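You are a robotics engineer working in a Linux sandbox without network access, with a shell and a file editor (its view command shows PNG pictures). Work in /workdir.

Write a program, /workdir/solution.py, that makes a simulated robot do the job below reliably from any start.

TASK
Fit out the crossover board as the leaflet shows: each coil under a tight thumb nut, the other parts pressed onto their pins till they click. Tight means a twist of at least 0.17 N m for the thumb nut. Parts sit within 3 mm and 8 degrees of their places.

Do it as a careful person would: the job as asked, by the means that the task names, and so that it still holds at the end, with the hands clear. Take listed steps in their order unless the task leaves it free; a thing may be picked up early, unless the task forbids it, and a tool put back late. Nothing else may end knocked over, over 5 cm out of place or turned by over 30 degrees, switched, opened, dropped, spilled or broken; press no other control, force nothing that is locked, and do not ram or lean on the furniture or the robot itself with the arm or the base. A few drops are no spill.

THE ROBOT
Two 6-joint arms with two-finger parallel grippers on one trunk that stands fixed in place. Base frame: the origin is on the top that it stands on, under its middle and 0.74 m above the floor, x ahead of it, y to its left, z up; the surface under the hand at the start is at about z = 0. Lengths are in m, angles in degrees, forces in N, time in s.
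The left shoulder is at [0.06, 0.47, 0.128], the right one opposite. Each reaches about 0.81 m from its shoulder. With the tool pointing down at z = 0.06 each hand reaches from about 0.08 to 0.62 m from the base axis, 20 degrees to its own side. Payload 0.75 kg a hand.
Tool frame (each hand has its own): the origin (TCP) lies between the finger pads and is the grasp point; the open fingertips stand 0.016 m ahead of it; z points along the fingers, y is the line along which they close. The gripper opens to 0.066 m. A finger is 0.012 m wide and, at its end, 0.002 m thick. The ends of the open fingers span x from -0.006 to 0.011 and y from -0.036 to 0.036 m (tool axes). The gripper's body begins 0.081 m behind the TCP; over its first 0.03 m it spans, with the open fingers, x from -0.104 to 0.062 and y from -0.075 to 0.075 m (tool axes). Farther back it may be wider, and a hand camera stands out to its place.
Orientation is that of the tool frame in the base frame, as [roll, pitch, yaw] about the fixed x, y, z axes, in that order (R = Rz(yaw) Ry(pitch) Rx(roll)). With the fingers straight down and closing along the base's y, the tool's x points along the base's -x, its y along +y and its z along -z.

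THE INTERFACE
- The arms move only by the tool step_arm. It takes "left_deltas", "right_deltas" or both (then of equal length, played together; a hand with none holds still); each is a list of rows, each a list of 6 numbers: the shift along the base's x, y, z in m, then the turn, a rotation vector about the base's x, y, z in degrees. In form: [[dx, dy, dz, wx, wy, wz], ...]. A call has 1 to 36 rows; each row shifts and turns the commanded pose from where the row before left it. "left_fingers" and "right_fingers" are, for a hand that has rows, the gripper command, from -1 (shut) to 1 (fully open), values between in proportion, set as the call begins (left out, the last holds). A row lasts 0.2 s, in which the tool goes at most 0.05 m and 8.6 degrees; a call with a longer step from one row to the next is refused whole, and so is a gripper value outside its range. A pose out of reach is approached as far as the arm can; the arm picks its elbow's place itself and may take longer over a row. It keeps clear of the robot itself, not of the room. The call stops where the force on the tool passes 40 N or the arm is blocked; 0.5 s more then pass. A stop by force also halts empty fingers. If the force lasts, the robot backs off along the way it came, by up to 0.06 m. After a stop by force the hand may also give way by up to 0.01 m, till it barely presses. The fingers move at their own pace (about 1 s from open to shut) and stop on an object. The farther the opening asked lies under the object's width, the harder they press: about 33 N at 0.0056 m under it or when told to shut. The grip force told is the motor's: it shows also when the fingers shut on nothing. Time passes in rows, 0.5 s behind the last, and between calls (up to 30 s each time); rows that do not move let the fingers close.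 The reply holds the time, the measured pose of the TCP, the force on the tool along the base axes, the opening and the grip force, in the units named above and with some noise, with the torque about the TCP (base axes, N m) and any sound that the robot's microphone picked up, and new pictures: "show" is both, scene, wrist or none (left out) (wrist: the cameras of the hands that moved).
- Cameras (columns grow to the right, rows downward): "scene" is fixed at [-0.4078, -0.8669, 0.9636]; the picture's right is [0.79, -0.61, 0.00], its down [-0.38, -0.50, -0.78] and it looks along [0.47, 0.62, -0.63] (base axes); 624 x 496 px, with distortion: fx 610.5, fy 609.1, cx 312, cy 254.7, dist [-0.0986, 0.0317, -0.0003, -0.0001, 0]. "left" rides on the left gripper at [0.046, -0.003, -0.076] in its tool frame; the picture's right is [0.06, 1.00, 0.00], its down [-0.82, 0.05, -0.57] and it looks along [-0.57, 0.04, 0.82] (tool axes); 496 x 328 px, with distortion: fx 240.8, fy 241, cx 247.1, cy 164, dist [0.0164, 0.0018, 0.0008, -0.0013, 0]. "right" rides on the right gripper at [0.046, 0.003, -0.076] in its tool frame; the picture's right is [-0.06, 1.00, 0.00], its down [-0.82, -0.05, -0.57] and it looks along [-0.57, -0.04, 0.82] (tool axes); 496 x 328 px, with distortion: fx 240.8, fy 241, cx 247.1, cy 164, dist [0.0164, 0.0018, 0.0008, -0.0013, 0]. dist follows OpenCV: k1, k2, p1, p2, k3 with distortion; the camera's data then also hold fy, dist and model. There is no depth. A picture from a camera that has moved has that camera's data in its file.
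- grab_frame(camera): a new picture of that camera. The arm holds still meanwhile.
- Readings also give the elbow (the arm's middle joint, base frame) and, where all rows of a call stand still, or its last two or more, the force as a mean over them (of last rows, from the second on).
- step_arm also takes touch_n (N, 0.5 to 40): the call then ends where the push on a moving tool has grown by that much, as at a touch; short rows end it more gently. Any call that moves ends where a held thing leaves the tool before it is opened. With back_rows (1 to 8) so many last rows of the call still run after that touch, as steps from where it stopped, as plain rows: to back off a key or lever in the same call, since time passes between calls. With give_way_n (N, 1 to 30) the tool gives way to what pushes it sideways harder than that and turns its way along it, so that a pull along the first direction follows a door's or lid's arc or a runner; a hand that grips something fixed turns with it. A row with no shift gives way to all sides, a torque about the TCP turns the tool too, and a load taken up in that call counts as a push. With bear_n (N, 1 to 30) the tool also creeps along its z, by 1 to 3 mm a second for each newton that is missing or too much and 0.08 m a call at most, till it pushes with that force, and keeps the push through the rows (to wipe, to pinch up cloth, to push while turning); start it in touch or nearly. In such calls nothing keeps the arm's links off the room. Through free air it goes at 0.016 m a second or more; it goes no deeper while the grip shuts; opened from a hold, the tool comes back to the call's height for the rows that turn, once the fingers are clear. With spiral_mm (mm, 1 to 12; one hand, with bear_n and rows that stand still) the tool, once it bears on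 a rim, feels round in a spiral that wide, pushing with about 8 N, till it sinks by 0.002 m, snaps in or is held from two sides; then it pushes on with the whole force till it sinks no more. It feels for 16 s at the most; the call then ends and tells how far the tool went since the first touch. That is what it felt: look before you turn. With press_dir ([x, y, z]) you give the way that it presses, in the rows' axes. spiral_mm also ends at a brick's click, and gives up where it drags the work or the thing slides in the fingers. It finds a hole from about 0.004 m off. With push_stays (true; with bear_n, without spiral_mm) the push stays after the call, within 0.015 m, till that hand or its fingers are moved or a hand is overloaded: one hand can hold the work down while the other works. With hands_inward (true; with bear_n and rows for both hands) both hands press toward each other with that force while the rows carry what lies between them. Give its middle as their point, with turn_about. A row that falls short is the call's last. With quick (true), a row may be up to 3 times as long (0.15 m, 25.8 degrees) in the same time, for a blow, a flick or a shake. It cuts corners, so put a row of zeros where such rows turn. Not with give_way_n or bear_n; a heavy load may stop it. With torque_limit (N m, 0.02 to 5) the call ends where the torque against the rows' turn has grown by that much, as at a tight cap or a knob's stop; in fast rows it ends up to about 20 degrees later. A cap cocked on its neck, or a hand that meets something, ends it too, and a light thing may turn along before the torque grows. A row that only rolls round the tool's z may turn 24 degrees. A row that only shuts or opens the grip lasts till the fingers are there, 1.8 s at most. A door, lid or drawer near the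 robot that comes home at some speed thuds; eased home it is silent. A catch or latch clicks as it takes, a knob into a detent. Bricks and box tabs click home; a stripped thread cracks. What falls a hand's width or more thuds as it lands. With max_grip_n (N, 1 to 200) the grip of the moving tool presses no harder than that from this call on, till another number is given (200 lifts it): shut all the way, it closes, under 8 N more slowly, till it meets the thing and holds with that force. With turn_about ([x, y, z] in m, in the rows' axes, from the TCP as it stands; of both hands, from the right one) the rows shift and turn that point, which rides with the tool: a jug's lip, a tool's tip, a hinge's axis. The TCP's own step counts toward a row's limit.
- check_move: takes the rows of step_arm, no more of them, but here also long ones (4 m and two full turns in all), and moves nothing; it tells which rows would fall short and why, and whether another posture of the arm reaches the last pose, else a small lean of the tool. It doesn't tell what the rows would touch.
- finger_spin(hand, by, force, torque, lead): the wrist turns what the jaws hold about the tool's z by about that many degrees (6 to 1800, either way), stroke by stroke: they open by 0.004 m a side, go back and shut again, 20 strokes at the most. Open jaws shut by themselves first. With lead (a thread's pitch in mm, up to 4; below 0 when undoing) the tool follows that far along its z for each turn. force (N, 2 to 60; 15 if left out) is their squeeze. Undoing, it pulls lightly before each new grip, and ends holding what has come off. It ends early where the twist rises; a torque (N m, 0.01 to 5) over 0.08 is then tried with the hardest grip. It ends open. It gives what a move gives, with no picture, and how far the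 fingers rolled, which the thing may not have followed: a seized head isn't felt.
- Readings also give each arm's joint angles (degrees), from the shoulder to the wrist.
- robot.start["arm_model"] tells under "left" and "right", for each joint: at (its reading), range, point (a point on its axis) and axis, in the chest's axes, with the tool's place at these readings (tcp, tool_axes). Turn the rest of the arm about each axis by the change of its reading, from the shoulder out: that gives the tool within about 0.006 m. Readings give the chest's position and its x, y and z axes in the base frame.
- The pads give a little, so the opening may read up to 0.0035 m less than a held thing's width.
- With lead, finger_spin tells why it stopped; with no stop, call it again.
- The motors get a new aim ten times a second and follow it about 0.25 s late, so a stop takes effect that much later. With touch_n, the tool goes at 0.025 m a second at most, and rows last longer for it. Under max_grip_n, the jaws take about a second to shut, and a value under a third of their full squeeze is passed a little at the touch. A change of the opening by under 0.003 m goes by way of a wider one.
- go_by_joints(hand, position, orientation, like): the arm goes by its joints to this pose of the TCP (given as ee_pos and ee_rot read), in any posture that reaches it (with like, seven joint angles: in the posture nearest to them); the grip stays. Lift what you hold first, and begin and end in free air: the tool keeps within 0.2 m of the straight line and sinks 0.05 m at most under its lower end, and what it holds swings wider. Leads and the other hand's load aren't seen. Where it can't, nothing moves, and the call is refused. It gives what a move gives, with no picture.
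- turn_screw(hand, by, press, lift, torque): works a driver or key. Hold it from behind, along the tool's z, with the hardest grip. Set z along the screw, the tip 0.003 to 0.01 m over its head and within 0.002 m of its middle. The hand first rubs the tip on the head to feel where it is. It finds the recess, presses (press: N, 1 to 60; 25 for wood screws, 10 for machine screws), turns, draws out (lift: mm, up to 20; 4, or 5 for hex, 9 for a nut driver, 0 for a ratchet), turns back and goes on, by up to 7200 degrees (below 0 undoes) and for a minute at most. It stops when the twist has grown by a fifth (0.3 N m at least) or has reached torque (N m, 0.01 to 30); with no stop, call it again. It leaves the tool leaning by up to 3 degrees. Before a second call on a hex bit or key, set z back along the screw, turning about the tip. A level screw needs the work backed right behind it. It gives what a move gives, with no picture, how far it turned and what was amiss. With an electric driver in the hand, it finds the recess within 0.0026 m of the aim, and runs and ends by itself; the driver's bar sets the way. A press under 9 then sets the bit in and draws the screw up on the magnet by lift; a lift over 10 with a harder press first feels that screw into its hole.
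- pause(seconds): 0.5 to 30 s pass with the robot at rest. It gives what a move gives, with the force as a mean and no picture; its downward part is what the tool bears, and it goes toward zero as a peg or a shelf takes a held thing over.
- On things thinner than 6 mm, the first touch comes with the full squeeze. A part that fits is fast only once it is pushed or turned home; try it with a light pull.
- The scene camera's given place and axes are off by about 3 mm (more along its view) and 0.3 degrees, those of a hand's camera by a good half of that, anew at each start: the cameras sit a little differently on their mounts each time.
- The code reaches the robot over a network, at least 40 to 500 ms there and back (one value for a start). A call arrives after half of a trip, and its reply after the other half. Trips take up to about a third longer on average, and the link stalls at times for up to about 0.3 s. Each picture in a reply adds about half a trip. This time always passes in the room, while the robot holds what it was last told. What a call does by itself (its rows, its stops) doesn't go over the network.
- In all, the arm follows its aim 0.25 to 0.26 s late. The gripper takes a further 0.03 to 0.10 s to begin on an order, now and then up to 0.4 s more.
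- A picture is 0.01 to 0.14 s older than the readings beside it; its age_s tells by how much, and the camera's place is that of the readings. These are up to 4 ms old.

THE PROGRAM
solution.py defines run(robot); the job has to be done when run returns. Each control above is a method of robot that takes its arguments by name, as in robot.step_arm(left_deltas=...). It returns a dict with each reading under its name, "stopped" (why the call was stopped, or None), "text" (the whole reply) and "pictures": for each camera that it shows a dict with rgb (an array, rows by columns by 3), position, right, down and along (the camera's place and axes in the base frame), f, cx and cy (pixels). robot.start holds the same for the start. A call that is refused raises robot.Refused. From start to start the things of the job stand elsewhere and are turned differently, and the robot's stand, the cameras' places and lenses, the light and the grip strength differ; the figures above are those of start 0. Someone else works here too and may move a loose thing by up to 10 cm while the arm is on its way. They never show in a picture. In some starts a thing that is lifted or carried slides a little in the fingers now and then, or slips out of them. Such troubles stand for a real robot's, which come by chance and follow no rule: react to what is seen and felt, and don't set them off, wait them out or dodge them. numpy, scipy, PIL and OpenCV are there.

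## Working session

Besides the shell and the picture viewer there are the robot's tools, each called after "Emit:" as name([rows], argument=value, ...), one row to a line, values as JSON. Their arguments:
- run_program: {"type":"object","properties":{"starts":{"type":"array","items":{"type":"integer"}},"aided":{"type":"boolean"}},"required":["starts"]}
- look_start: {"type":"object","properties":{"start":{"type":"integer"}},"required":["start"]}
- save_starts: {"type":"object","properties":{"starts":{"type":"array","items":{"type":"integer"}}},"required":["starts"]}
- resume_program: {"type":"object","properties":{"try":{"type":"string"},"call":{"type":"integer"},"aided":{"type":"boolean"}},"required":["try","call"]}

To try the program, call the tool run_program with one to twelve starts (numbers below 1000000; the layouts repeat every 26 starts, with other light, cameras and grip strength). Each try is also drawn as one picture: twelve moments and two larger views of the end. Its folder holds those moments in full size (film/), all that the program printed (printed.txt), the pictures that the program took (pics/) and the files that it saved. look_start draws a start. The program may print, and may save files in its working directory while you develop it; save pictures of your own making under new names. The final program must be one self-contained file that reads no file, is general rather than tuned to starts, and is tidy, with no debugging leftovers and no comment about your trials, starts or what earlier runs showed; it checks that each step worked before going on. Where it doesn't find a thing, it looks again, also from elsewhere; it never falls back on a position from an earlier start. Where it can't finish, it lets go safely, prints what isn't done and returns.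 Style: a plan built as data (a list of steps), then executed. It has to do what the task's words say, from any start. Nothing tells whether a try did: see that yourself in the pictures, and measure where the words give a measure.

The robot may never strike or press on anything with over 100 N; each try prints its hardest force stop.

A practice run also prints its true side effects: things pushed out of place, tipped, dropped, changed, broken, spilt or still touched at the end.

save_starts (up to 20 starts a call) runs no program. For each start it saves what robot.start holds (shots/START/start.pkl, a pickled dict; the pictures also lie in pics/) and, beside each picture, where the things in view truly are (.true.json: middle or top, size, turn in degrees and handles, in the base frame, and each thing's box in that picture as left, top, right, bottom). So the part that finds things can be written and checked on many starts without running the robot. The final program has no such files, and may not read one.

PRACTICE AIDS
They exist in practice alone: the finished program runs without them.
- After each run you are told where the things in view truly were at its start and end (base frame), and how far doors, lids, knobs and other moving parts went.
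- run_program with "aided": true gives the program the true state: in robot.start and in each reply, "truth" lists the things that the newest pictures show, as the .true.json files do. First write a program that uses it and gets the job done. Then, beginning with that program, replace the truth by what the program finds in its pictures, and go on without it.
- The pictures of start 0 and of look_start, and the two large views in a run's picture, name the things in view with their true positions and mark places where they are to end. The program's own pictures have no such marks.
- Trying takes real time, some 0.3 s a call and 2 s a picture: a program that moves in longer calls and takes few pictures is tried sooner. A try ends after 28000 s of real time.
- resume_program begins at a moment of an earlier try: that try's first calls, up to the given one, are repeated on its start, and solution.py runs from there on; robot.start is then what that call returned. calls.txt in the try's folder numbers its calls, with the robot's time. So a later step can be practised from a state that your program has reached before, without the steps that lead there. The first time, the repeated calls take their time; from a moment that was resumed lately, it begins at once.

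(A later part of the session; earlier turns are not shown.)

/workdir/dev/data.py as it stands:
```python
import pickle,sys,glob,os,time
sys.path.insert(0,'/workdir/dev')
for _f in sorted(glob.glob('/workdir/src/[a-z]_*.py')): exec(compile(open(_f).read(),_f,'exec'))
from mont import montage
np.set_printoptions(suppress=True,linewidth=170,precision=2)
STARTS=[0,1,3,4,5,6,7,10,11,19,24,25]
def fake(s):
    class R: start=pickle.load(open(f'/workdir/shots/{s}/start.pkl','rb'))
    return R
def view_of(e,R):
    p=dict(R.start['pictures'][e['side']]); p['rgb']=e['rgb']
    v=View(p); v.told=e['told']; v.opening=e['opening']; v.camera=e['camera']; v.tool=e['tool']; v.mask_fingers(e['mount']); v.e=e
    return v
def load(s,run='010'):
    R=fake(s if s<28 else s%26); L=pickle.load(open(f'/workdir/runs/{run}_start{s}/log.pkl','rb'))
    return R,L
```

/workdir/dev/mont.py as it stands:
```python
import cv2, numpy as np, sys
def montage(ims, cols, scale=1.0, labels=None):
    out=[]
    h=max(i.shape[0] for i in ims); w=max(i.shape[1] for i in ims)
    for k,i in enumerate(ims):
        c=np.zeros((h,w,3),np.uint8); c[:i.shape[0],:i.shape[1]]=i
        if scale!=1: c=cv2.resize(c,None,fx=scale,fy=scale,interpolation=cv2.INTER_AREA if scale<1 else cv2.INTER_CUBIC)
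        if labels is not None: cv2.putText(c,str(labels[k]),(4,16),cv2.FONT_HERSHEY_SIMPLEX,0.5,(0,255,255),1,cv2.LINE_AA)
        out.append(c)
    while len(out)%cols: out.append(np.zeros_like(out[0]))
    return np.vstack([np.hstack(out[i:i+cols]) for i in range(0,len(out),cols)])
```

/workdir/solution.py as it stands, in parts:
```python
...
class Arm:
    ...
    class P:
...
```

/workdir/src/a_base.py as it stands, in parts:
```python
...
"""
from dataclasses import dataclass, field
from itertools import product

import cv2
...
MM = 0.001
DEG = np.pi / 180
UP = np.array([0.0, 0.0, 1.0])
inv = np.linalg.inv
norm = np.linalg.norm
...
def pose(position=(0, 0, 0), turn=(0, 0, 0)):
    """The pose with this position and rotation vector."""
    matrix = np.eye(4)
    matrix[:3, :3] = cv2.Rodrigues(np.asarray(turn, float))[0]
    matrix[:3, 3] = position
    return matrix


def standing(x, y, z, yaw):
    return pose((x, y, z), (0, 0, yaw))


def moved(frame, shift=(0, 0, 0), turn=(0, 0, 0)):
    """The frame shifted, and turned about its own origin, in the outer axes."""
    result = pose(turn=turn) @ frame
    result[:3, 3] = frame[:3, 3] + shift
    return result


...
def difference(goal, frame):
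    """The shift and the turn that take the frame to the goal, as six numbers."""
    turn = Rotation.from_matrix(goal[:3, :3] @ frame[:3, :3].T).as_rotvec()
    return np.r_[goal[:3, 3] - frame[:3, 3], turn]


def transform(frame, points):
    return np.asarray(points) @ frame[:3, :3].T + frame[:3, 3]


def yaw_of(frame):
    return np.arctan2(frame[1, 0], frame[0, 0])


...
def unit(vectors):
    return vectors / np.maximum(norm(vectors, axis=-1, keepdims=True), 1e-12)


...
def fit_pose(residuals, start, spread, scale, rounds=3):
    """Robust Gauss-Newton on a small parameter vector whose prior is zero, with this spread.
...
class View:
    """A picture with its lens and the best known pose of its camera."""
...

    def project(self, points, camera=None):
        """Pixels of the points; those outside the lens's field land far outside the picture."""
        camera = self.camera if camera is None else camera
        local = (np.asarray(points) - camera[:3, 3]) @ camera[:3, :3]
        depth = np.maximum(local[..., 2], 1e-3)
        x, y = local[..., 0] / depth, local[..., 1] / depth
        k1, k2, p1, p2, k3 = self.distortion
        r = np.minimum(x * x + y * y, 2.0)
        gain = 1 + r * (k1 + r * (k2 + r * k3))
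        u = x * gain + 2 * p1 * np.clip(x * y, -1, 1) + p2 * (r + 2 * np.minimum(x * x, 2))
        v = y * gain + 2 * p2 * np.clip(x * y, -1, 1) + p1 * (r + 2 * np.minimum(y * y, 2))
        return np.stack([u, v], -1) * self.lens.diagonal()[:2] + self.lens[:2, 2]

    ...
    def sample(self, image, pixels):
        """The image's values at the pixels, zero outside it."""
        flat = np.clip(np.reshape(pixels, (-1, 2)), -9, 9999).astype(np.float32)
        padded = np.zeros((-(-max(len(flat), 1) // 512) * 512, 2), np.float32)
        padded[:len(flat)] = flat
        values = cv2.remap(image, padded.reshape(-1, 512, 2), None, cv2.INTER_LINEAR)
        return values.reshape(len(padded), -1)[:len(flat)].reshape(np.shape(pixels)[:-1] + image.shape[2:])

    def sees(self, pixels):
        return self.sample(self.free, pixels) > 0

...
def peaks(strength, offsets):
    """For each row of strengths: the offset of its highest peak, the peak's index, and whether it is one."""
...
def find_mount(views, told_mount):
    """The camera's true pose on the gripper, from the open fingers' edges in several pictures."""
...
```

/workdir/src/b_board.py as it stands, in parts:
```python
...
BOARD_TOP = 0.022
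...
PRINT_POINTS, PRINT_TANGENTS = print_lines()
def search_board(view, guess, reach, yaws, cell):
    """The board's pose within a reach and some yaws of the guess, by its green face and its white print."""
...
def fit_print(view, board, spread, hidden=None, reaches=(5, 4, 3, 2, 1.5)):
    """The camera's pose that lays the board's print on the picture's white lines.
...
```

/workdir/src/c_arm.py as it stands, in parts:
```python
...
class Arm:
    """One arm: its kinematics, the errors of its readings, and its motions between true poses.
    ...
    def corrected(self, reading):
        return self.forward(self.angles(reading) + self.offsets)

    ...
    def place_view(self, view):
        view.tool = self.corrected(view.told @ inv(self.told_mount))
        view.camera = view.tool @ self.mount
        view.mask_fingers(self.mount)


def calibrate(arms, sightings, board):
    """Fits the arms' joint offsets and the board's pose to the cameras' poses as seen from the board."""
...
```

View /workdir/v/a.png

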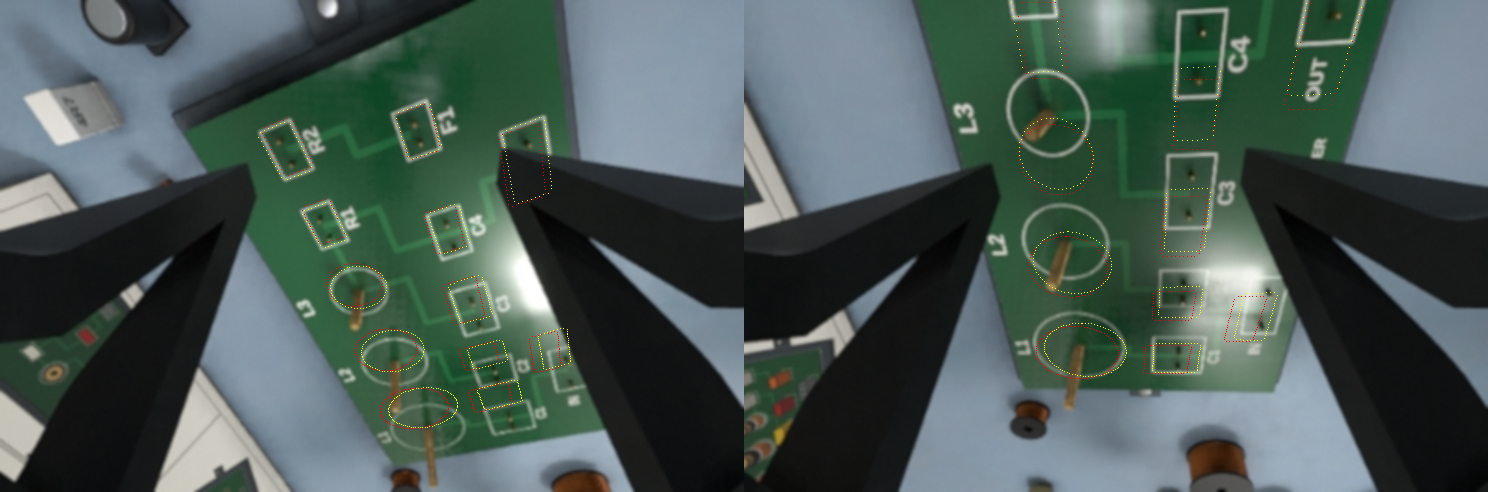

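```bash
cd /workdir && cat > /tmp/t.py <<'E'
exec(open('/workdir/dev/data.py').read())
R,L=load(6)
cv2.imwrite('/workdir/v/a.png',montage([e['rgb'][...,::-1] for e in L if e['tag']=='survey'][:20],4,0.75))
rows=[]
names=['cement resistor','terminal strip','blue capacitor','black capacitor','tweeter fuse','red capacitor','yellow capacitor','thumb nut','small coil']
ims=[]
for n in names:
    for s in STARTS:
        R,L=load(s); es=[e for e in L if e['tag']=='close' and e['t']['name']==n]
        if not es: ims.append(np.zeros((120,120,3),np.uint8)); continue
        v=view_of(es[0],R); c=v.project(np.array(es[0]['t']['centre']))
        ims.append(cv2.resize(cv2.getRectSubPix(es[0]['rgb'],(96,96),tuple(c.tolist())),(120,120),interpolation=cv2.INTER_CUBIC)[...,::-1])
cv2.imwrite('/workdir/v/b.png',montage(ims,12))
E
python3 /tmp/t.py
```

```text
(no output)
```

View /workdir/v/a.png

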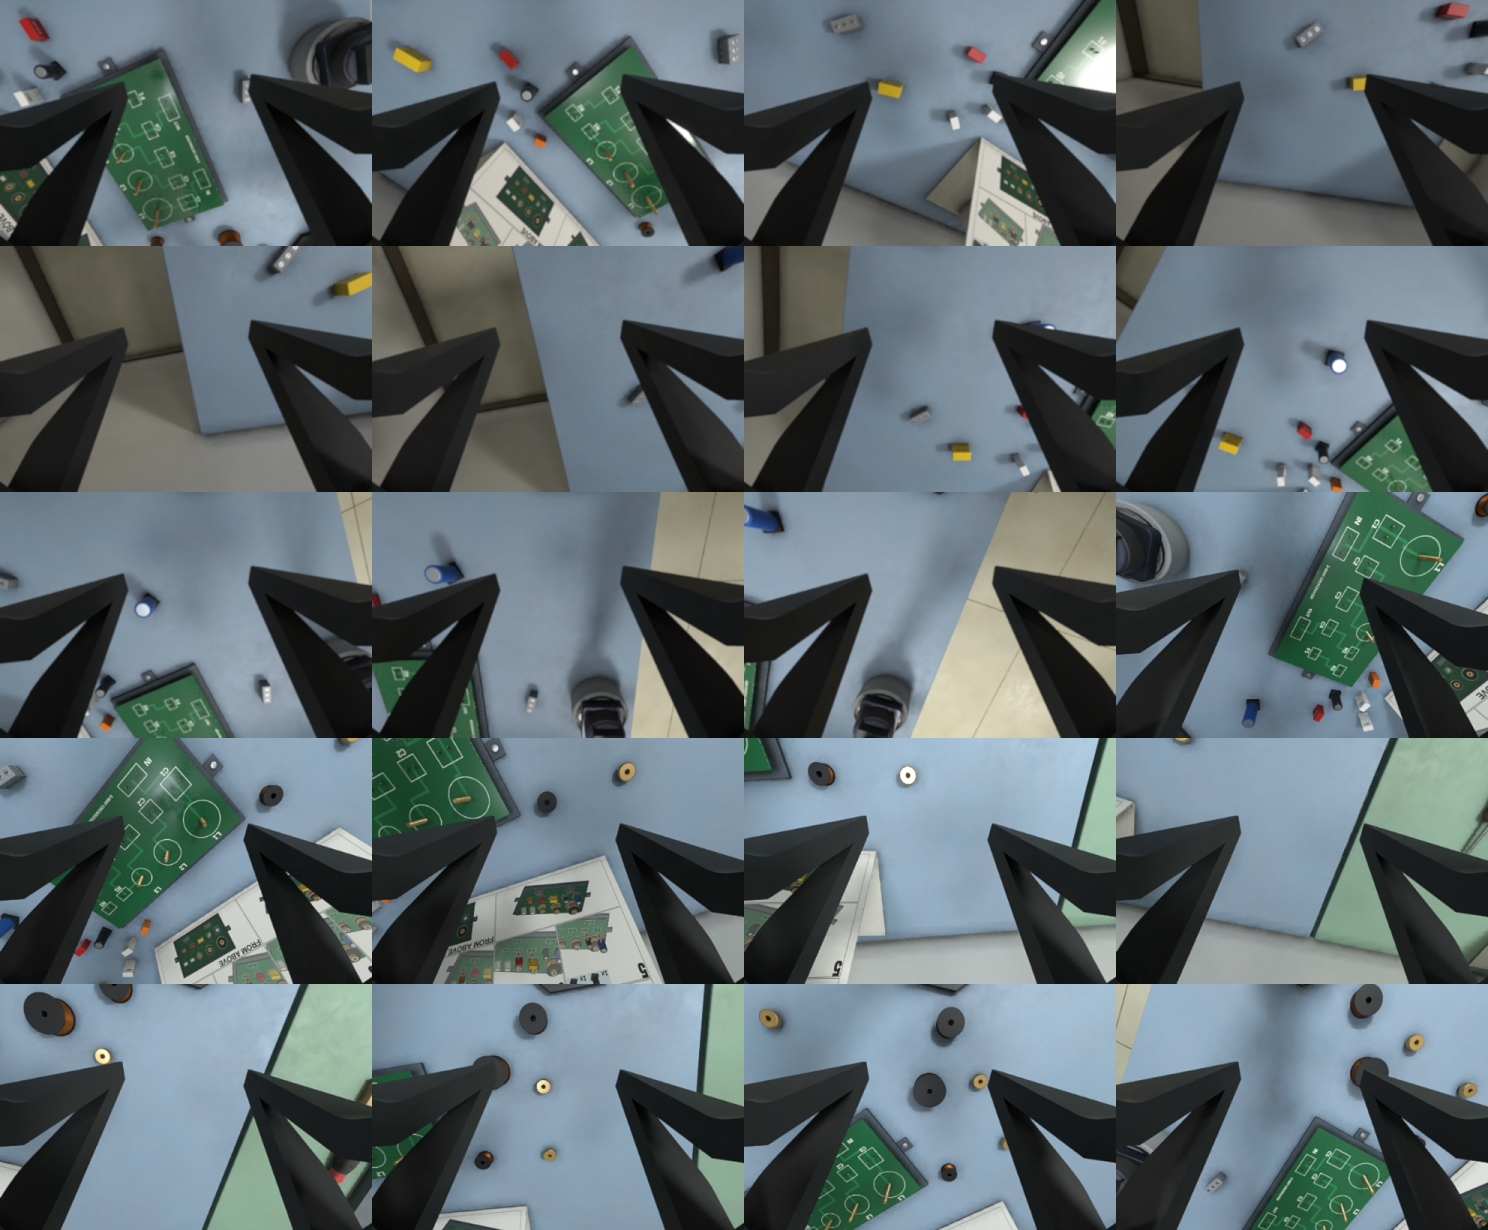

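View /workdir/v/b.png

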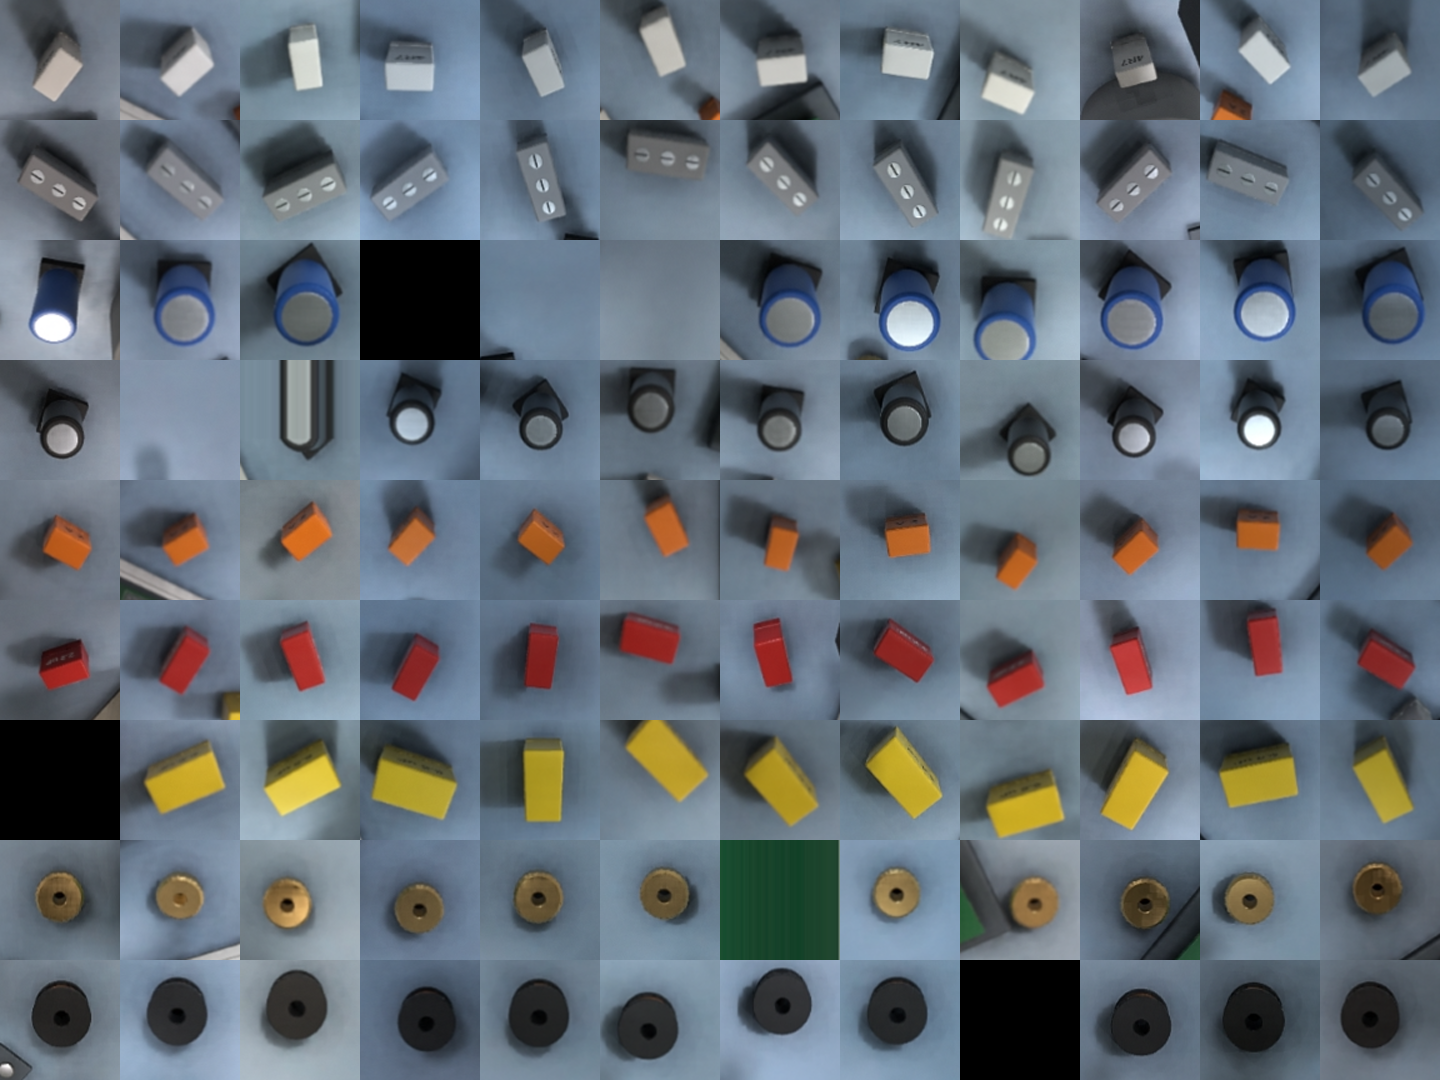

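```bash
cd /workdir && cat > /tmp/t.py <<'E'
exec(open('/workdir/dev/data.py').read())
names=['cement resistor','terminal strip','blue capacitor','black capacitor','thumb nut','large coil','small coil']
best={n:[] for n in names}
for s in STARTS:
    R,L=load(s)
    for e in L:
        if e['tag'] not in('close',): continue
        v=view_of(e,R)
        for t in e['truth']:
            if t['name'] not in best: continue
            c=np.array(t['centre']); d=c-v.camera[:3,3]; ang=np.degrees(np.arccos(-d[2]/norm(d)))
            ring=c+np.array([[i*t['size'][0]/1.6,j*t['size'][0]/1.6,k*t['size'][2]/2] for i in(-1,1) for j in (-1,1) for k in (-1,1)])
            if ang>42 and v.sees(v.project(ring)).all():
                depth=d@v.camera[:3,2]; half=int(240.8/depth*max(t['size'])*0.75)
                im=cv2.resize(cv2.getRectSubPix(e['rgb'],(2*half,2*half),tuple(v.project(c).tolist())),(160,160),interpolation=cv2.INTER_CUBIC)[::-1,::-1,::-1]
                best[t['name']].append((depth,np.clip((im/255.)**0.7*255,0,255).astype(np.uint8)))
ims=[]
for n in names:
    b=[i for _,i in sorted(best[n],key=lambda q:q[0])[:9]]; ims+=b+[np.zeros((160,160,3),np.uint8)]*(9-len(b))
cv2.imwrite('/workdir/v/b.png',montage(ims,9))
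E
python3 /tmp/t.py
```

```text
(no output)
```

View /workdir/v/b.png

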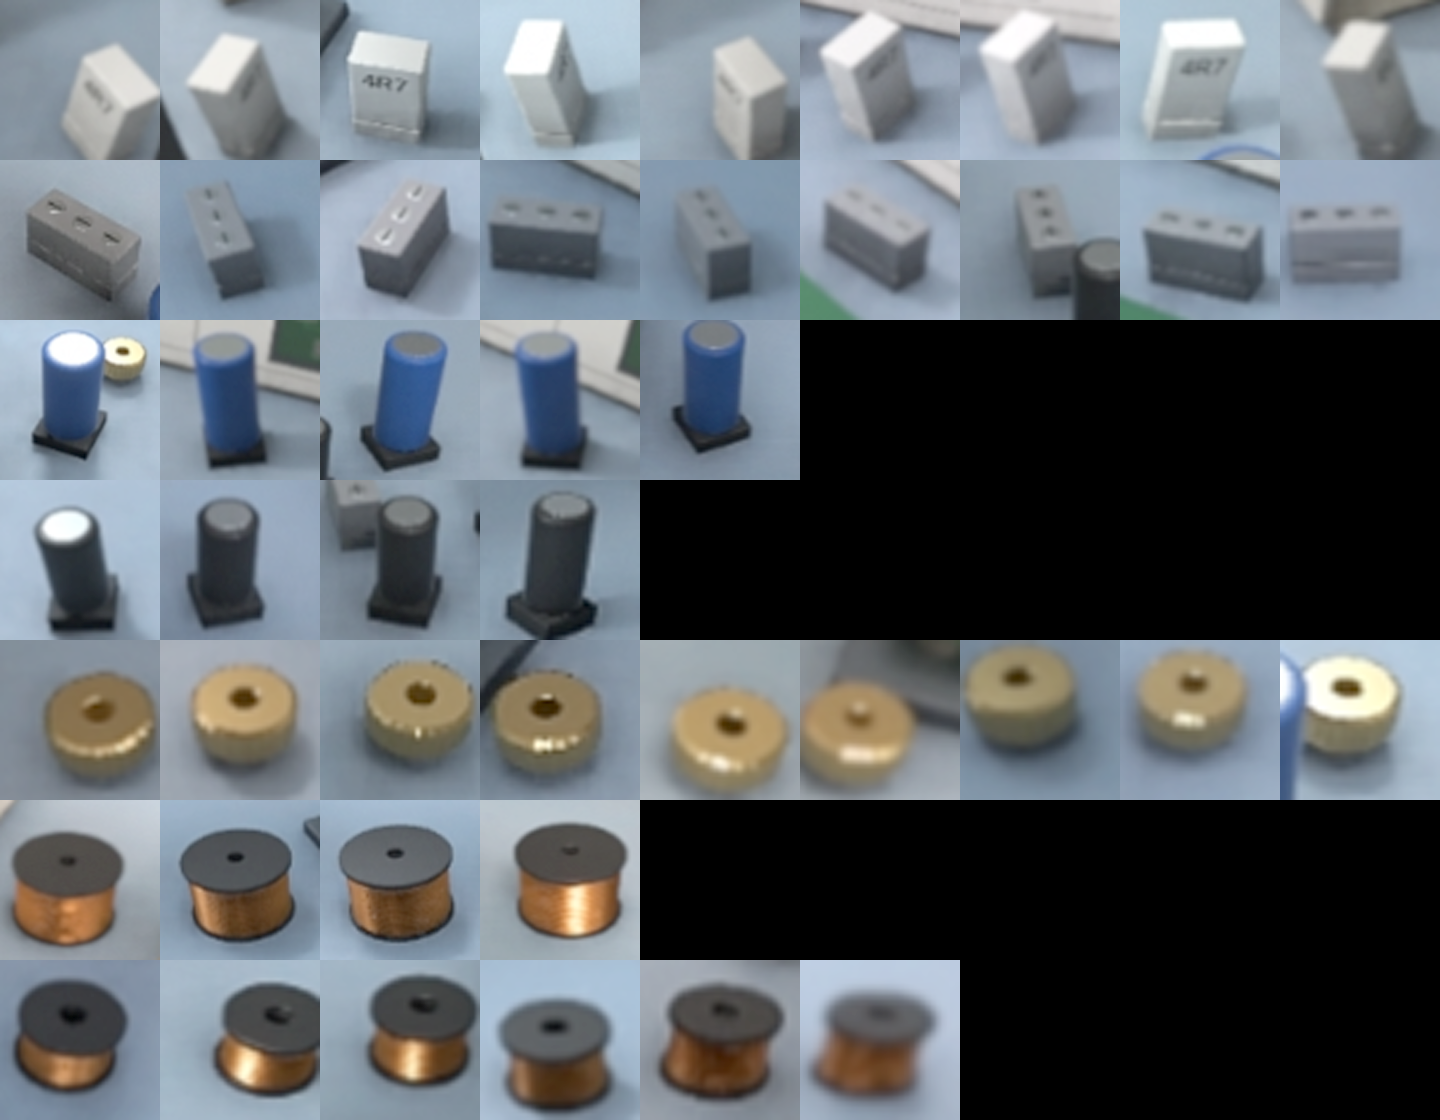

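```bash
cd /workdir && cat > src/d_shape.py <<'E'


# ---------------------------------------------------------------- shapes

class Prism:
    """An upright convex solid, given in mm: a box (length, width) or a cylinder (diameter)."""

    def __init__(self, size, low, high, colour=None):
        self.round, self.colour = len(size) == 1, colour
        self.low, self.high = low * MM, high * MM
        angles = np.arange(32) * np.pi / 16
        corners = np.c_[np.cos(angles), np.sin(angles)] if self.round else np.array([(1, 1), (-1, 1), (-1, -1), (1, -1)])
        self.corners = np.pad(corners * size * MM / 2, ((0, 0), (0, 1)))
        self.sides = np.roll(self.corners, -1, 0) - self.corners
        self.normals = np.vstack([unit(np.cross(self.sides, UP)), UP, -UP])
        self.limits = np.r_[(self.normals[:-2] * self.corners).sum(1), self.high, -self.low]

    def distance(self, points):
        """How far the points lie outside it, at the least."""
        return (points @ self.normals.T - self.limits).max(-1)

    def hides(self, points, eye):
        start, end = points @ self.normals.T - self.limits + 0.1 * MM, self.normals @ eye - self.limits
        crossing = start / np.where(abs(start - end) < 1e-9, 1e-9, start - end)
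        enters = np.where(start > 0, np.where(end > 0, 1, crossing), 0).max(1)
        return enters < np.where((start <= 0) & (end > 0), crossing, 1).min(1)

    def edges(self, step):
        """Rows of a point on an edge, its tangent and the normals of the two faces that meet there."""
        rows = []
        for index, (corner, side, normal) in enumerate(zip(self.corners, self.sides, self.normals)):
            for (height, cap), share in product(((self.high, UP), (self.low, -UP)), shares(norm(side), step)):
                rows.append((corner + share * side + height * UP, unit(side), normal, cap))
            for share in shares(self.high - self.low, step):
                height = self.low + share * (self.high - self.low)
                rows.append((corner + height * UP, UP, normal, self.normals[:-2][index - 1]))
        return np.array(rows)

    def patches(self):
        """Rows of a point on a face, clear of its edges, and the face's normal."""
        middles = (self.corners + self.sides / 2)[::3 if self.round else 1]
        spots = np.vstack([middles] + [middles + share * self.sides for share in (-0.3, 0.3) if not self.round])
        normals = np.resize(self.normals[:-2:3 if self.round else 1], spots.shape)
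        rows = [(spots * share + height * UP, 0 * spots + cap)
                for share in (0.5, 0.72) for height, cap in ((self.high, UP), (self.low, -UP))]
        if self.high - self.low > 4 * MM:
            rows += [(spots + (self.low + share * (self.high - self.low)) * UP, normals) for share in (0.3, 0.5, 0.7)]
        return np.vstack([np.stack(row, 1) for row in rows])


def shares(length, step):
    count = max(1, round(length / step))
    return (np.arange(count) + 0.5) / count


class Shape:
    """Prisms on a common upright axis, whose origin is the middle of the underside."""

    def __init__(self, *prisms, step=2.5 * MM):
        self.prisms = prisms
        edges, patches = [p.edges(step) for p in prisms], [p.patches() for p in prisms]
        self.edges, self.patches = np.vstack(edges), np.vstack(patches)
        self.is_smooth = np.concatenate([p.round & (e[:, 1, 2] > 0.5) for p, e in zip(prisms, edges)])
        self.colours = np.concatenate([[p.colour] * len(rows) for p, rows in zip(prisms, patches)])
        self.size = np.ptp(self.edges[:, 0], axis=0)

    def distance(self, points):
        return np.min([prism.distance(points) for prism in self.prisms], 0)

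    def hides(self, points, eye):
        return np.any([prism.hides(points, eye) for prism in self.prisms], 0)

    def outline(self, frame, view):
        """The edge points that the view shows, their tangents, and which of them are on a silhouette."""
        eye = transform(inv(frame), view.camera[:3, 3])
        facing = np.einsum("nfk,nk->nf", self.edges[:, 2:], eye - self.edges[:, 0]) > 0
        rim = facing[:, 0] != facing[:, 1]
        shown = np.flatnonzero(rim | (facing[:, 0] & ~self.is_smooth))
        shown = shown[~self.hides(self.edges[shown, 0], eye)]
        return self.edges[shown, 0], self.edges[shown, 1], rim[shown]

    def faces(self, frame, view):
        """The points on its faces that the view shows, and their colours."""
        eye = transform(inv(frame), view.camera[:3, 3])
        shown = np.flatnonzero((self.patches[:, 1] * unit(eye - self.patches[:, 0])).sum(1) > 0.35)
        shown = shown[~self.hides(self.patches[shown, 0], eye)]
        return self.patches[shown, 0], self.colours[shown]


def box(length, width, height, colour):
    return Shape(Prism((length, width), 0, height, colour))


def coil(diameter, height):
    return Shape(Prism((diameter,), 0, 1.5, "black"), Prism((diameter - 2,), 1.5, height - 1.5, "copper"),
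                 Prism((diameter,), height - 1.5, height, "black"), Prism((8,), height, height + 0.2))


def can(foot, diameter, height, colour):
    return Shape(Prism((foot, foot), 0, 5, "black"), Prism((diameter,), 5, height - 1, colour),
                 Prism((diameter * 0.8,), height - 0.2, height, "metal"))


SHAPES = {"large coil": coil(52, 28), "medium coil": coil(40, 22), "small coil": coil(30, 16),
          "thumb nut": Shape(Prism((24.5,), 2, 12.5, "brass"), Prism((7,), 12.8, 13)),
          "cement resistor": box(22, 13, 34, "white"), "black capacitor": can(22, 19, 36, "black"),
          "blue capacitor": can(28, 25, 48, "blue"), "red capacitor": box(26, 14, 23, "red"),
          "yellow capacitor": box(34, 18, 28, "yellow"), "tweeter fuse": box(20, 13, 24, "orange"),
          "terminal strip": box(38, 16, 20, "grey")}


def contrast(view, pixels, normals):
    """How sharply the colour changes across the edges at these pixels, less its change along them."""
    slopes = view.sample(view.slopes, pixels)
    across = normals[..., :1] * slopes[..., :3] + normals[..., 1:] * slopes[..., 3:]
    along = normals[..., 1:] * slopes[..., :3] - normals[..., :1] * slopes[..., 3:]
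    return norm(across, axis=-1) - norm(along, axis=-1)


def fit_shape(shape, guess, views, spread, reaches=(4, 3, 2, 1.5)):
    """The pose near the guess that lays the shape's edges on those in the views.

    The spread is that of a shift and a turn in the outer axes, about the shape's middle.
    """
    middle = pose(shape.size[2] / 2 * UP)
    change = np.zeros(6)

    def placed(c):
        return moved(guess @ middle, c[:3], c[3:]) @ inv(middle)

    for reach in reaches:
        frame, matches = placed(change), []
        offsets = np.arange(-reach - 0.5, reach + 0.6, 0.5)
        for view in views:
            points, tangents, rim = shape.outline(frame, view)
            pixels, normals = view.normals(transform(frame, points), tangents @ frame[:3, :3].T)
            strength = contrast(view, pixels[:, None] + offsets[:, None] * normals[:, None], normals[:, None])
            offset, best, good = peaks(strength * (1 - 0.4 * (offsets / reach) ** 2 * (reach > 2)), offsets)
            weight = np.clip(strength[np.arange(len(best)), best] / EDGE_CONTRAST - 0.3, 0, 1) * np.where(rim, 1, 0.6)
            matches.append((view, points, pixels + offset[:, None] * normals, normals * (weight * good)[:, None]))

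        def errors(c):
            return np.concatenate([((view.project(transform(placed(c), points)) - found) * normals).sum(1)
                                   for view, points, found, normals in matches])

        change, _ = fit_pose(errors, change, spread, reach / 3, rounds=2)
    return placed(change)


EDGE_CONTRAST = 0.06
E
python3 - <<'E'
import re
s=open('/workdir/src/a_base.py').read()
s=s.replace("from dataclasses import dataclass, field\n","from dataclasses import dataclass, field\nfrom functools import cached_property\n")
s=s.replace('''    def project(self, points, camera=None):
        """Pixels''','''    @cached_property
    def slopes(self):
        """The slopes of the three colours' logarithms to the right, then downward."""
        logarithm = np.log(self.smooth + 25)
        slopes = [cv2.Sobel(logarithm, cv2.CV_32F, *order, scale=1 / 8) for order in ((1, 0), (0, 1))]
        return np.concatenate(slopes, 2) * self.free[..., None]

    @cached_property
    def tints(self):
        """Each pixel's redness, blueness and brightness against the table's, as logarithms."""
        red, green, blue = np.moveaxis(np.log(self.smooth + 10), 2, 0)
        tints = np.dstack([red - green, blue - green, (red + green + blue) / 3])
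        table = tints[(self.free > 0) & (blue > np.maximum(red + 0.03, green)) & (green > 4.2)]
        return tints - (np.median(table, 0) if len(table) > 500 else np.float32((-0.15, 0.12, 4.9)))

    def project(self, points, camera=None):
        """Pixels''')
s=s.replace('''        values = cv2.remap(image, padded.reshape(-1, 512, 2), None, cv2.INTER_LINEAR)
''','''        values = cv2.remap(image, padded.reshape(-1, 512, 2), None, cv2.INTER_LINEAR)
''')
open('/workdir/src/a_base.py','w').write(s)
s=open('/workdir/src/b_board.py').read()
s+='''

def sight_board(view, guess):
    """The camera's pose in the board's frame, though its given tilt be some degrees off, or None."""
    given = view.camera
    for pitch, roll in sorted(product((0, -3, 3, -6, 6), (0, -4, 4)), key=norm):
        view.camera = given @ pose(turn=(pitch * DEG, roll * DEG, 0))
        board = search_board(view, guess, 0.06, np.arange(-12, 12.1, 1.5) * DEG, 2 * MM)
        camera, agreeing, _ = fit_print(view, board, np.array([0.02] * 3 + [0.1] * 3), reaches=(7, 6, 5, 4, 3, 2, 1.5))
        if agreeing > max(120, 0.65 * view.sees(view.project(transform(board, PRINT_POINTS), camera)).sum()):
            return inv(board) @ camera
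    return None
'''
open('/workdir/src/b_board.py','w').write(s)
E
cat > dev/recal.py <<'E'
exec(open('/workdir/dev/data.py').read())
for s in STARTS:
    t0=time.time()
    R,L=load(s); arms=[Arm(R,h) for h in ('left','right')]
    sc=View([e for e in L if e['tag']=='scene'][0]['pic']); B0=search_board(sc,standing(0.3,0,BOARD_TOP,-90*DEG),0.2,np.arange(-30,31,3)*DEG,0.003)
    S=[]
    for a in arms:
        views=[view_of(e,R) for e in L if e['tag']=='cal' and e['side']==a.side]
        a.mount=find_mount(views,a.told_mount)
        for w in views:
            a.place_view(w); seen=sight_board(w,B0)
            if seen is not None: S.append((a,w,seen))
    B,res=calibrate(arms,S,B0)
    print(s,len(S),B[:2,3]*1000,round(yaw_of(B)/DEG,2),round(res,2),[a.offsets/DEG for a in arms],round(time.time()-t0,1))
    for e in L:
        if e['tag']=='board': e['B']=B; e['offsets']=[a.offsets for a in arms]
        if 'told' in e:
            a=arms[e['side']=='right']; e['tool']=a.corrected(e['told']@inv(a.told_mount)); e['mount']=a.mount; e['camera']=e['tool']@a.mount
    pickle.dump(L,open(f'/workdir/runs/010_start{s}/log.pkl','wb'))
E
python3 dev/recal.py
```

```text
0 8 [270.59 -47.72] -89.82 0.35 [array([ 0.31, -0.01,  0.14,  0.62,  0.73,  1.56]), array([-0.85, -0.51,  0.28,  3.43, -0.77,  5.12])] 2.7
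1 8 [317.24   1.45] -89.95 0.36 [array([-0.32, -0.2 ,  0.22,  1.1 ,  0.8 ,  0.78]), array([-0.04, -0.47,  0.25,  0.67, -0.12, -1.13])] 2.3
3 8 [317.09   1.57] -89.54 0.36 [array([ 1.94, -0.26,  0.15, -2.97,  2.72, -1.85]), array([-0.04, -0.39,  0.32,  1.48, -0.57,  1.  ])] 3.1
4 8 [272.96  -1.71] -89.75 0.4 [array([ 0.34, -0.24, -0.17, -1.16, -0.82,  0.72]), array([ 1.49,  0.22, -0.15, -3.48, -1.57, -4.89])] 3.0
5 8 [318.75   0.41] -90.12 0.33 [array([ 0.2 ,  0.04, -0.05, -0.08,  0.67,  0.51]), array([-0.45, -0.32, -0.01,  1.52,  0.34, -2.8 ])] 2.6
6 8 [319.77  43.19] -91.25 0.3 [array([-1.56,  0.4 , -0.62,  0.84, -1.93, -2.11]), array([ 0.51,  0.28, -0.01, -4.35,  2.39,  0.43])] 3.8
7 8 [314.95   1.39] -88.93 0.46 [array([ 1.22,  0.01, -0.33, -0.97,  3.38,  1.11]), array([ 3.01,  0.22,  0.  , -5.85, -1.6 ,  0.39])] 2.6
10 8 [316.27   0.86] -90.04 0.35 [array([-0.25, -0.18,  0.26,  0.98,  0.86, -2.8 ]), array([-1.45, -0.33,  0.28,  3.69,  1.08, -0.03])] 2.6
11 8 [275.74 -44.75] -89.3 0.34 [array([-0.82,  0.31, -0.33,  4.47,  0.19, -0.29]), array([ 0.87,  0.44, -0.82, -0.42, -2.26,  0.18])] 2.6
19 8 [273.34  50.09] -89.59 0.32 [array([ 1.8 , -0.76,  0.23, -4.25, -0.19,  0.78]), array([-0.14, -0.35,  0.13,  1.06, -1.53, -0.25])] 2.9
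24 8 [318.46  -2.65] -90.83 0.34 [array([ 0.27, -0.29,  0.23, -1.91, -0.84, -1.86]), array([-2.4 , -0.48,  0.1 ,  4.29,  2.88, -1.3 ])] 2.6
25 8 [264.9   53.17] -89.82 0.33 [array([ 0.22, -0.11,  0.21,  0.73,  2.01,  2.66]), array([ 0.1 , -0.54, -0.06,  1.96,  0.04, -4.28])] 2.7
```

```bash
cd /workdir && cat >> dev/data.py <<'E'
def true_frame(t): return standing(*t['centre'][:2],0,t['yaw']*DEG)
def inview(v,t):
    c=np.array(t['centre'])
    ring=c+np.array([[i*t['size'][0]/1.6,j*t['size'][0]/1.6,k*t['size'][2]/2] for i in(-1,1) for j in (-1,1) for k in (-1,1)])
    return v.sees(v.project(ring)).all()
def crop(v,shape,frames,size=160,k=0.8,label=None):
    c=transform(frames[0],shape.size[2]/2*UP); depth=(c-v.camera[:3,3])@v.camera[:3,2]; half=v.lens[0,0]/depth*max(shape.size)*k
    p=v.project(c); z=size/2/half
    M=np.array([[z,0,size/2-z*p[0]],[0,z,size/2-z*p[1]]])
    im=cv2.warpAffine(v.rgb,M,(size,size),flags=cv2.INTER_CUBIC); im=np.ascontiguousarray((np.clip(im/255,0,1)**0.7*255).astype(np.uint8)[...,::-1])
    for f,col in zip(frames,((0,255,0),(0,0,255),(255,0,255))):
        pts,_,rim=shape.outline(f,v)
        for q in v.project(transform(f,pts))@M[:,:2].T+M[:,2]: cv2.circle(im,tuple(np.round(q).astype(int).tolist()),0,col,-1)
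    if label: cv2.putText(im,label,(2,12),0,0.4,(0,255,255),1,cv2.LINE_AA)
    return im
E
cat > dev/t_fit.py <<'E'
exec(open('/workdir/dev/data.py').read())
import collections
res=collections.defaultdict(list); ims=collections.defaultdict(list); cols=collections.defaultdict(list); FITS=[]
t0=time.time(); n=0
for s in STARTS:
    R,L=load(s)
    for k,e in enumerate(L):
        if e['tag'] not in('close','survey'): continue
        v=view_of(e,R)
        for t in e['truth']:
            if t['name'] not in SHAPES or not inview(v,t): continue
            d=norm(np.array(t['centre'])-v.camera[:3,3])
            if d>0.42: continue
            sh=SHAPES[t['name']]; f0=true_frame(t)
            pts,tg,rim=sh.outline(f0,v); P=transform(f0,pts); px,nm=v.normals(P,tg@f0[:3,:3].T)
            g=np.arange(-14,14.1,1.0)*MM; G=np.stack([*np.meshgrid(g,g),np.zeros((len(g),len(g)))],-1).reshape(-1,3)
            sc=np.clip(contrast(v,v.project(P[None]+G[:,None]),nm[None])/0.06,0,1.5)[:,rim].mean(1)
            f=fit_shape(sh,moved(f0,G[sc.argmax()]),[v],np.array([5*MM,5*MM,1e-5,1e-5,1e-5,5*DEG]),(2,1.5,1.5)); n+=1
            dd=difference(f,f0); FITS.append((s,k,t['name'],f,d))
            if e['tag']=='close' and d<0.2:
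                res[t['name']].append([dd[0]*1000,dd[1]*1000,dd[5]/DEG]); ims[t['name']].append(crop(v,sh,[f],130))
            p,c=sh.faces(f,v); ti=v.sample(v.tints,v.project(transform(f,p)))
            for cc in set(c):
                if cc and (c==cc).sum()>3: cols[cc].append(np.median(ti[c==cc],0))
print(n,time.time()-t0)
pickle.dump(FITS,open('/workdir/dev/fits.pkl','wb'))
for k,r in res.items(): r=np.array(r); print(k,len(r),r.mean(0),r.std(0),abs(r).max(0))
for k,r in cols.items(): r=np.array(r); print(k,len(r),*[np.percentile(r[:,i],[1,10,50,90,99]) for i in range(3)])
pickle.dump(dict(cols),open('/workdir/dev/cols.pkl','wb'))
out=[]
for k in SHAPES: out+=(ims[k][::2]+[np.zeros((130,130,3),np.uint8)]*11)[:11]
cv2.imwrite('/workdir/v/b.png',montage(out,11))
E
python3 dev/t_fit.py
```

```text
757 45.24850940704346
medium coil 9 [-1.29  1.59 -0.55] [3.7  2.32 0.67] [8.59 5.57 1.85]
thumb nut 40 [-0.91  1.86  0.04] [4.17 3.56 0.54] [10.14  8.15  1.5 ]
blue capacitor 11 [0.22 2.02 0.59] [4.06 1.81 0.61] [10.66  5.11  1.71]
small coil 12 [-1.84  0.37  0.24] [4.16 2.98 0.78] [9.25 8.2  2.28]
large coil 8 [-0.99  2.01 -0.04] [4.62 4.04 0.8 ] [7.75 6.71 1.29]
terminal strip 22 [-0.38 -0.16  0.01] [4.44 5.42 1.23] [12.3  13.72  3.43]
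cement resistor 28 [-0.95  0.09  0.72] [3.53 4.17 1.67] [10.55  9.52  5.32]
red capacitor 16 [-0.28  1.21  0.56] [4.6  3.15 1.49] [8.74 8.18 3.76]
tweeter fuse 16 [-0.14 -0.08  0.66] [4.04 4.05 2.15] [10.5   9.91  4.92]
black capacitor 15 [ 0.07 -0.57  0.5 ] [4.01 3.15 1.05] [11.99  7.75  2.33]
yellow capacitor 12 [0.78 0.32 0.07] [5.25 3.63 1.12] [11.02  9.99  2.91]
copper 64 [0.41 0.45 0.54 0.59 0.6 ] [-0.74 -0.72 -0.6  -0.44 -0.35] [-1.43 -1.32 -0.94 -0.63 -0.43]
black 189 [-0.04 -0.01  0.11  0.12  0.13] [-0.12 -0.1  -0.09  0.01  0.02] [-1.78 -1.32 -1.11 -0.78 -0.4 ]
brass 183 [0.11 0.22 0.28 0.31 0.32] [-0.56 -0.52 -0.49 -0.4  -0.13] [-0.67 -0.48 -0.22  0.2   0.44]
grey 84 [-0.    0.08  0.1   0.11  0.11] [-0.09 -0.09 -0.08 -0.07 -0.01] [-1.02 -0.22 -0.08  0.09  0.22]
red 50 [0.69 0.87 1.21 1.36 1.41] [-0.2  -0.19 -0.15 -0.11 -0.09] [-0.83 -0.73 -0.64 -0.25 -0.02]
orange 66 [0.5  0.6  0.67 0.73 0.75] [-1.07 -0.99 -0.79 -0.6  -0.42] [-0.55 -0.41 -0.25 -0.01  0.19]
white 101 [0.11 0.11 0.12 0.13 0.14] [-0.14 -0.13 -0.12 -0.11 -0.09] [0.01 0.28 0.4  0.51 0.58]
metal 86 [0.06 0.07 0.08 0.12 0.15] [-0.14 -0.12 -0.09 -0.07 -0.06] [-0.38 -0.23  0.14  0.56  0.67]
yellow 45 [0.19 0.25 0.27 0.28 0.29] [-1.47 -1.45 -1.27 -0.97 -0.8 ] [-0.23 -0.19 -0.11  0.07  0.19]
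blue 21 [-0.41 -0.39 -0.28 -0.24 -0.2 ] [0.31 0.35 0.39 0.44 0.46] [-1.14 -1.1  -1.02 -0.76 -0.71]
```

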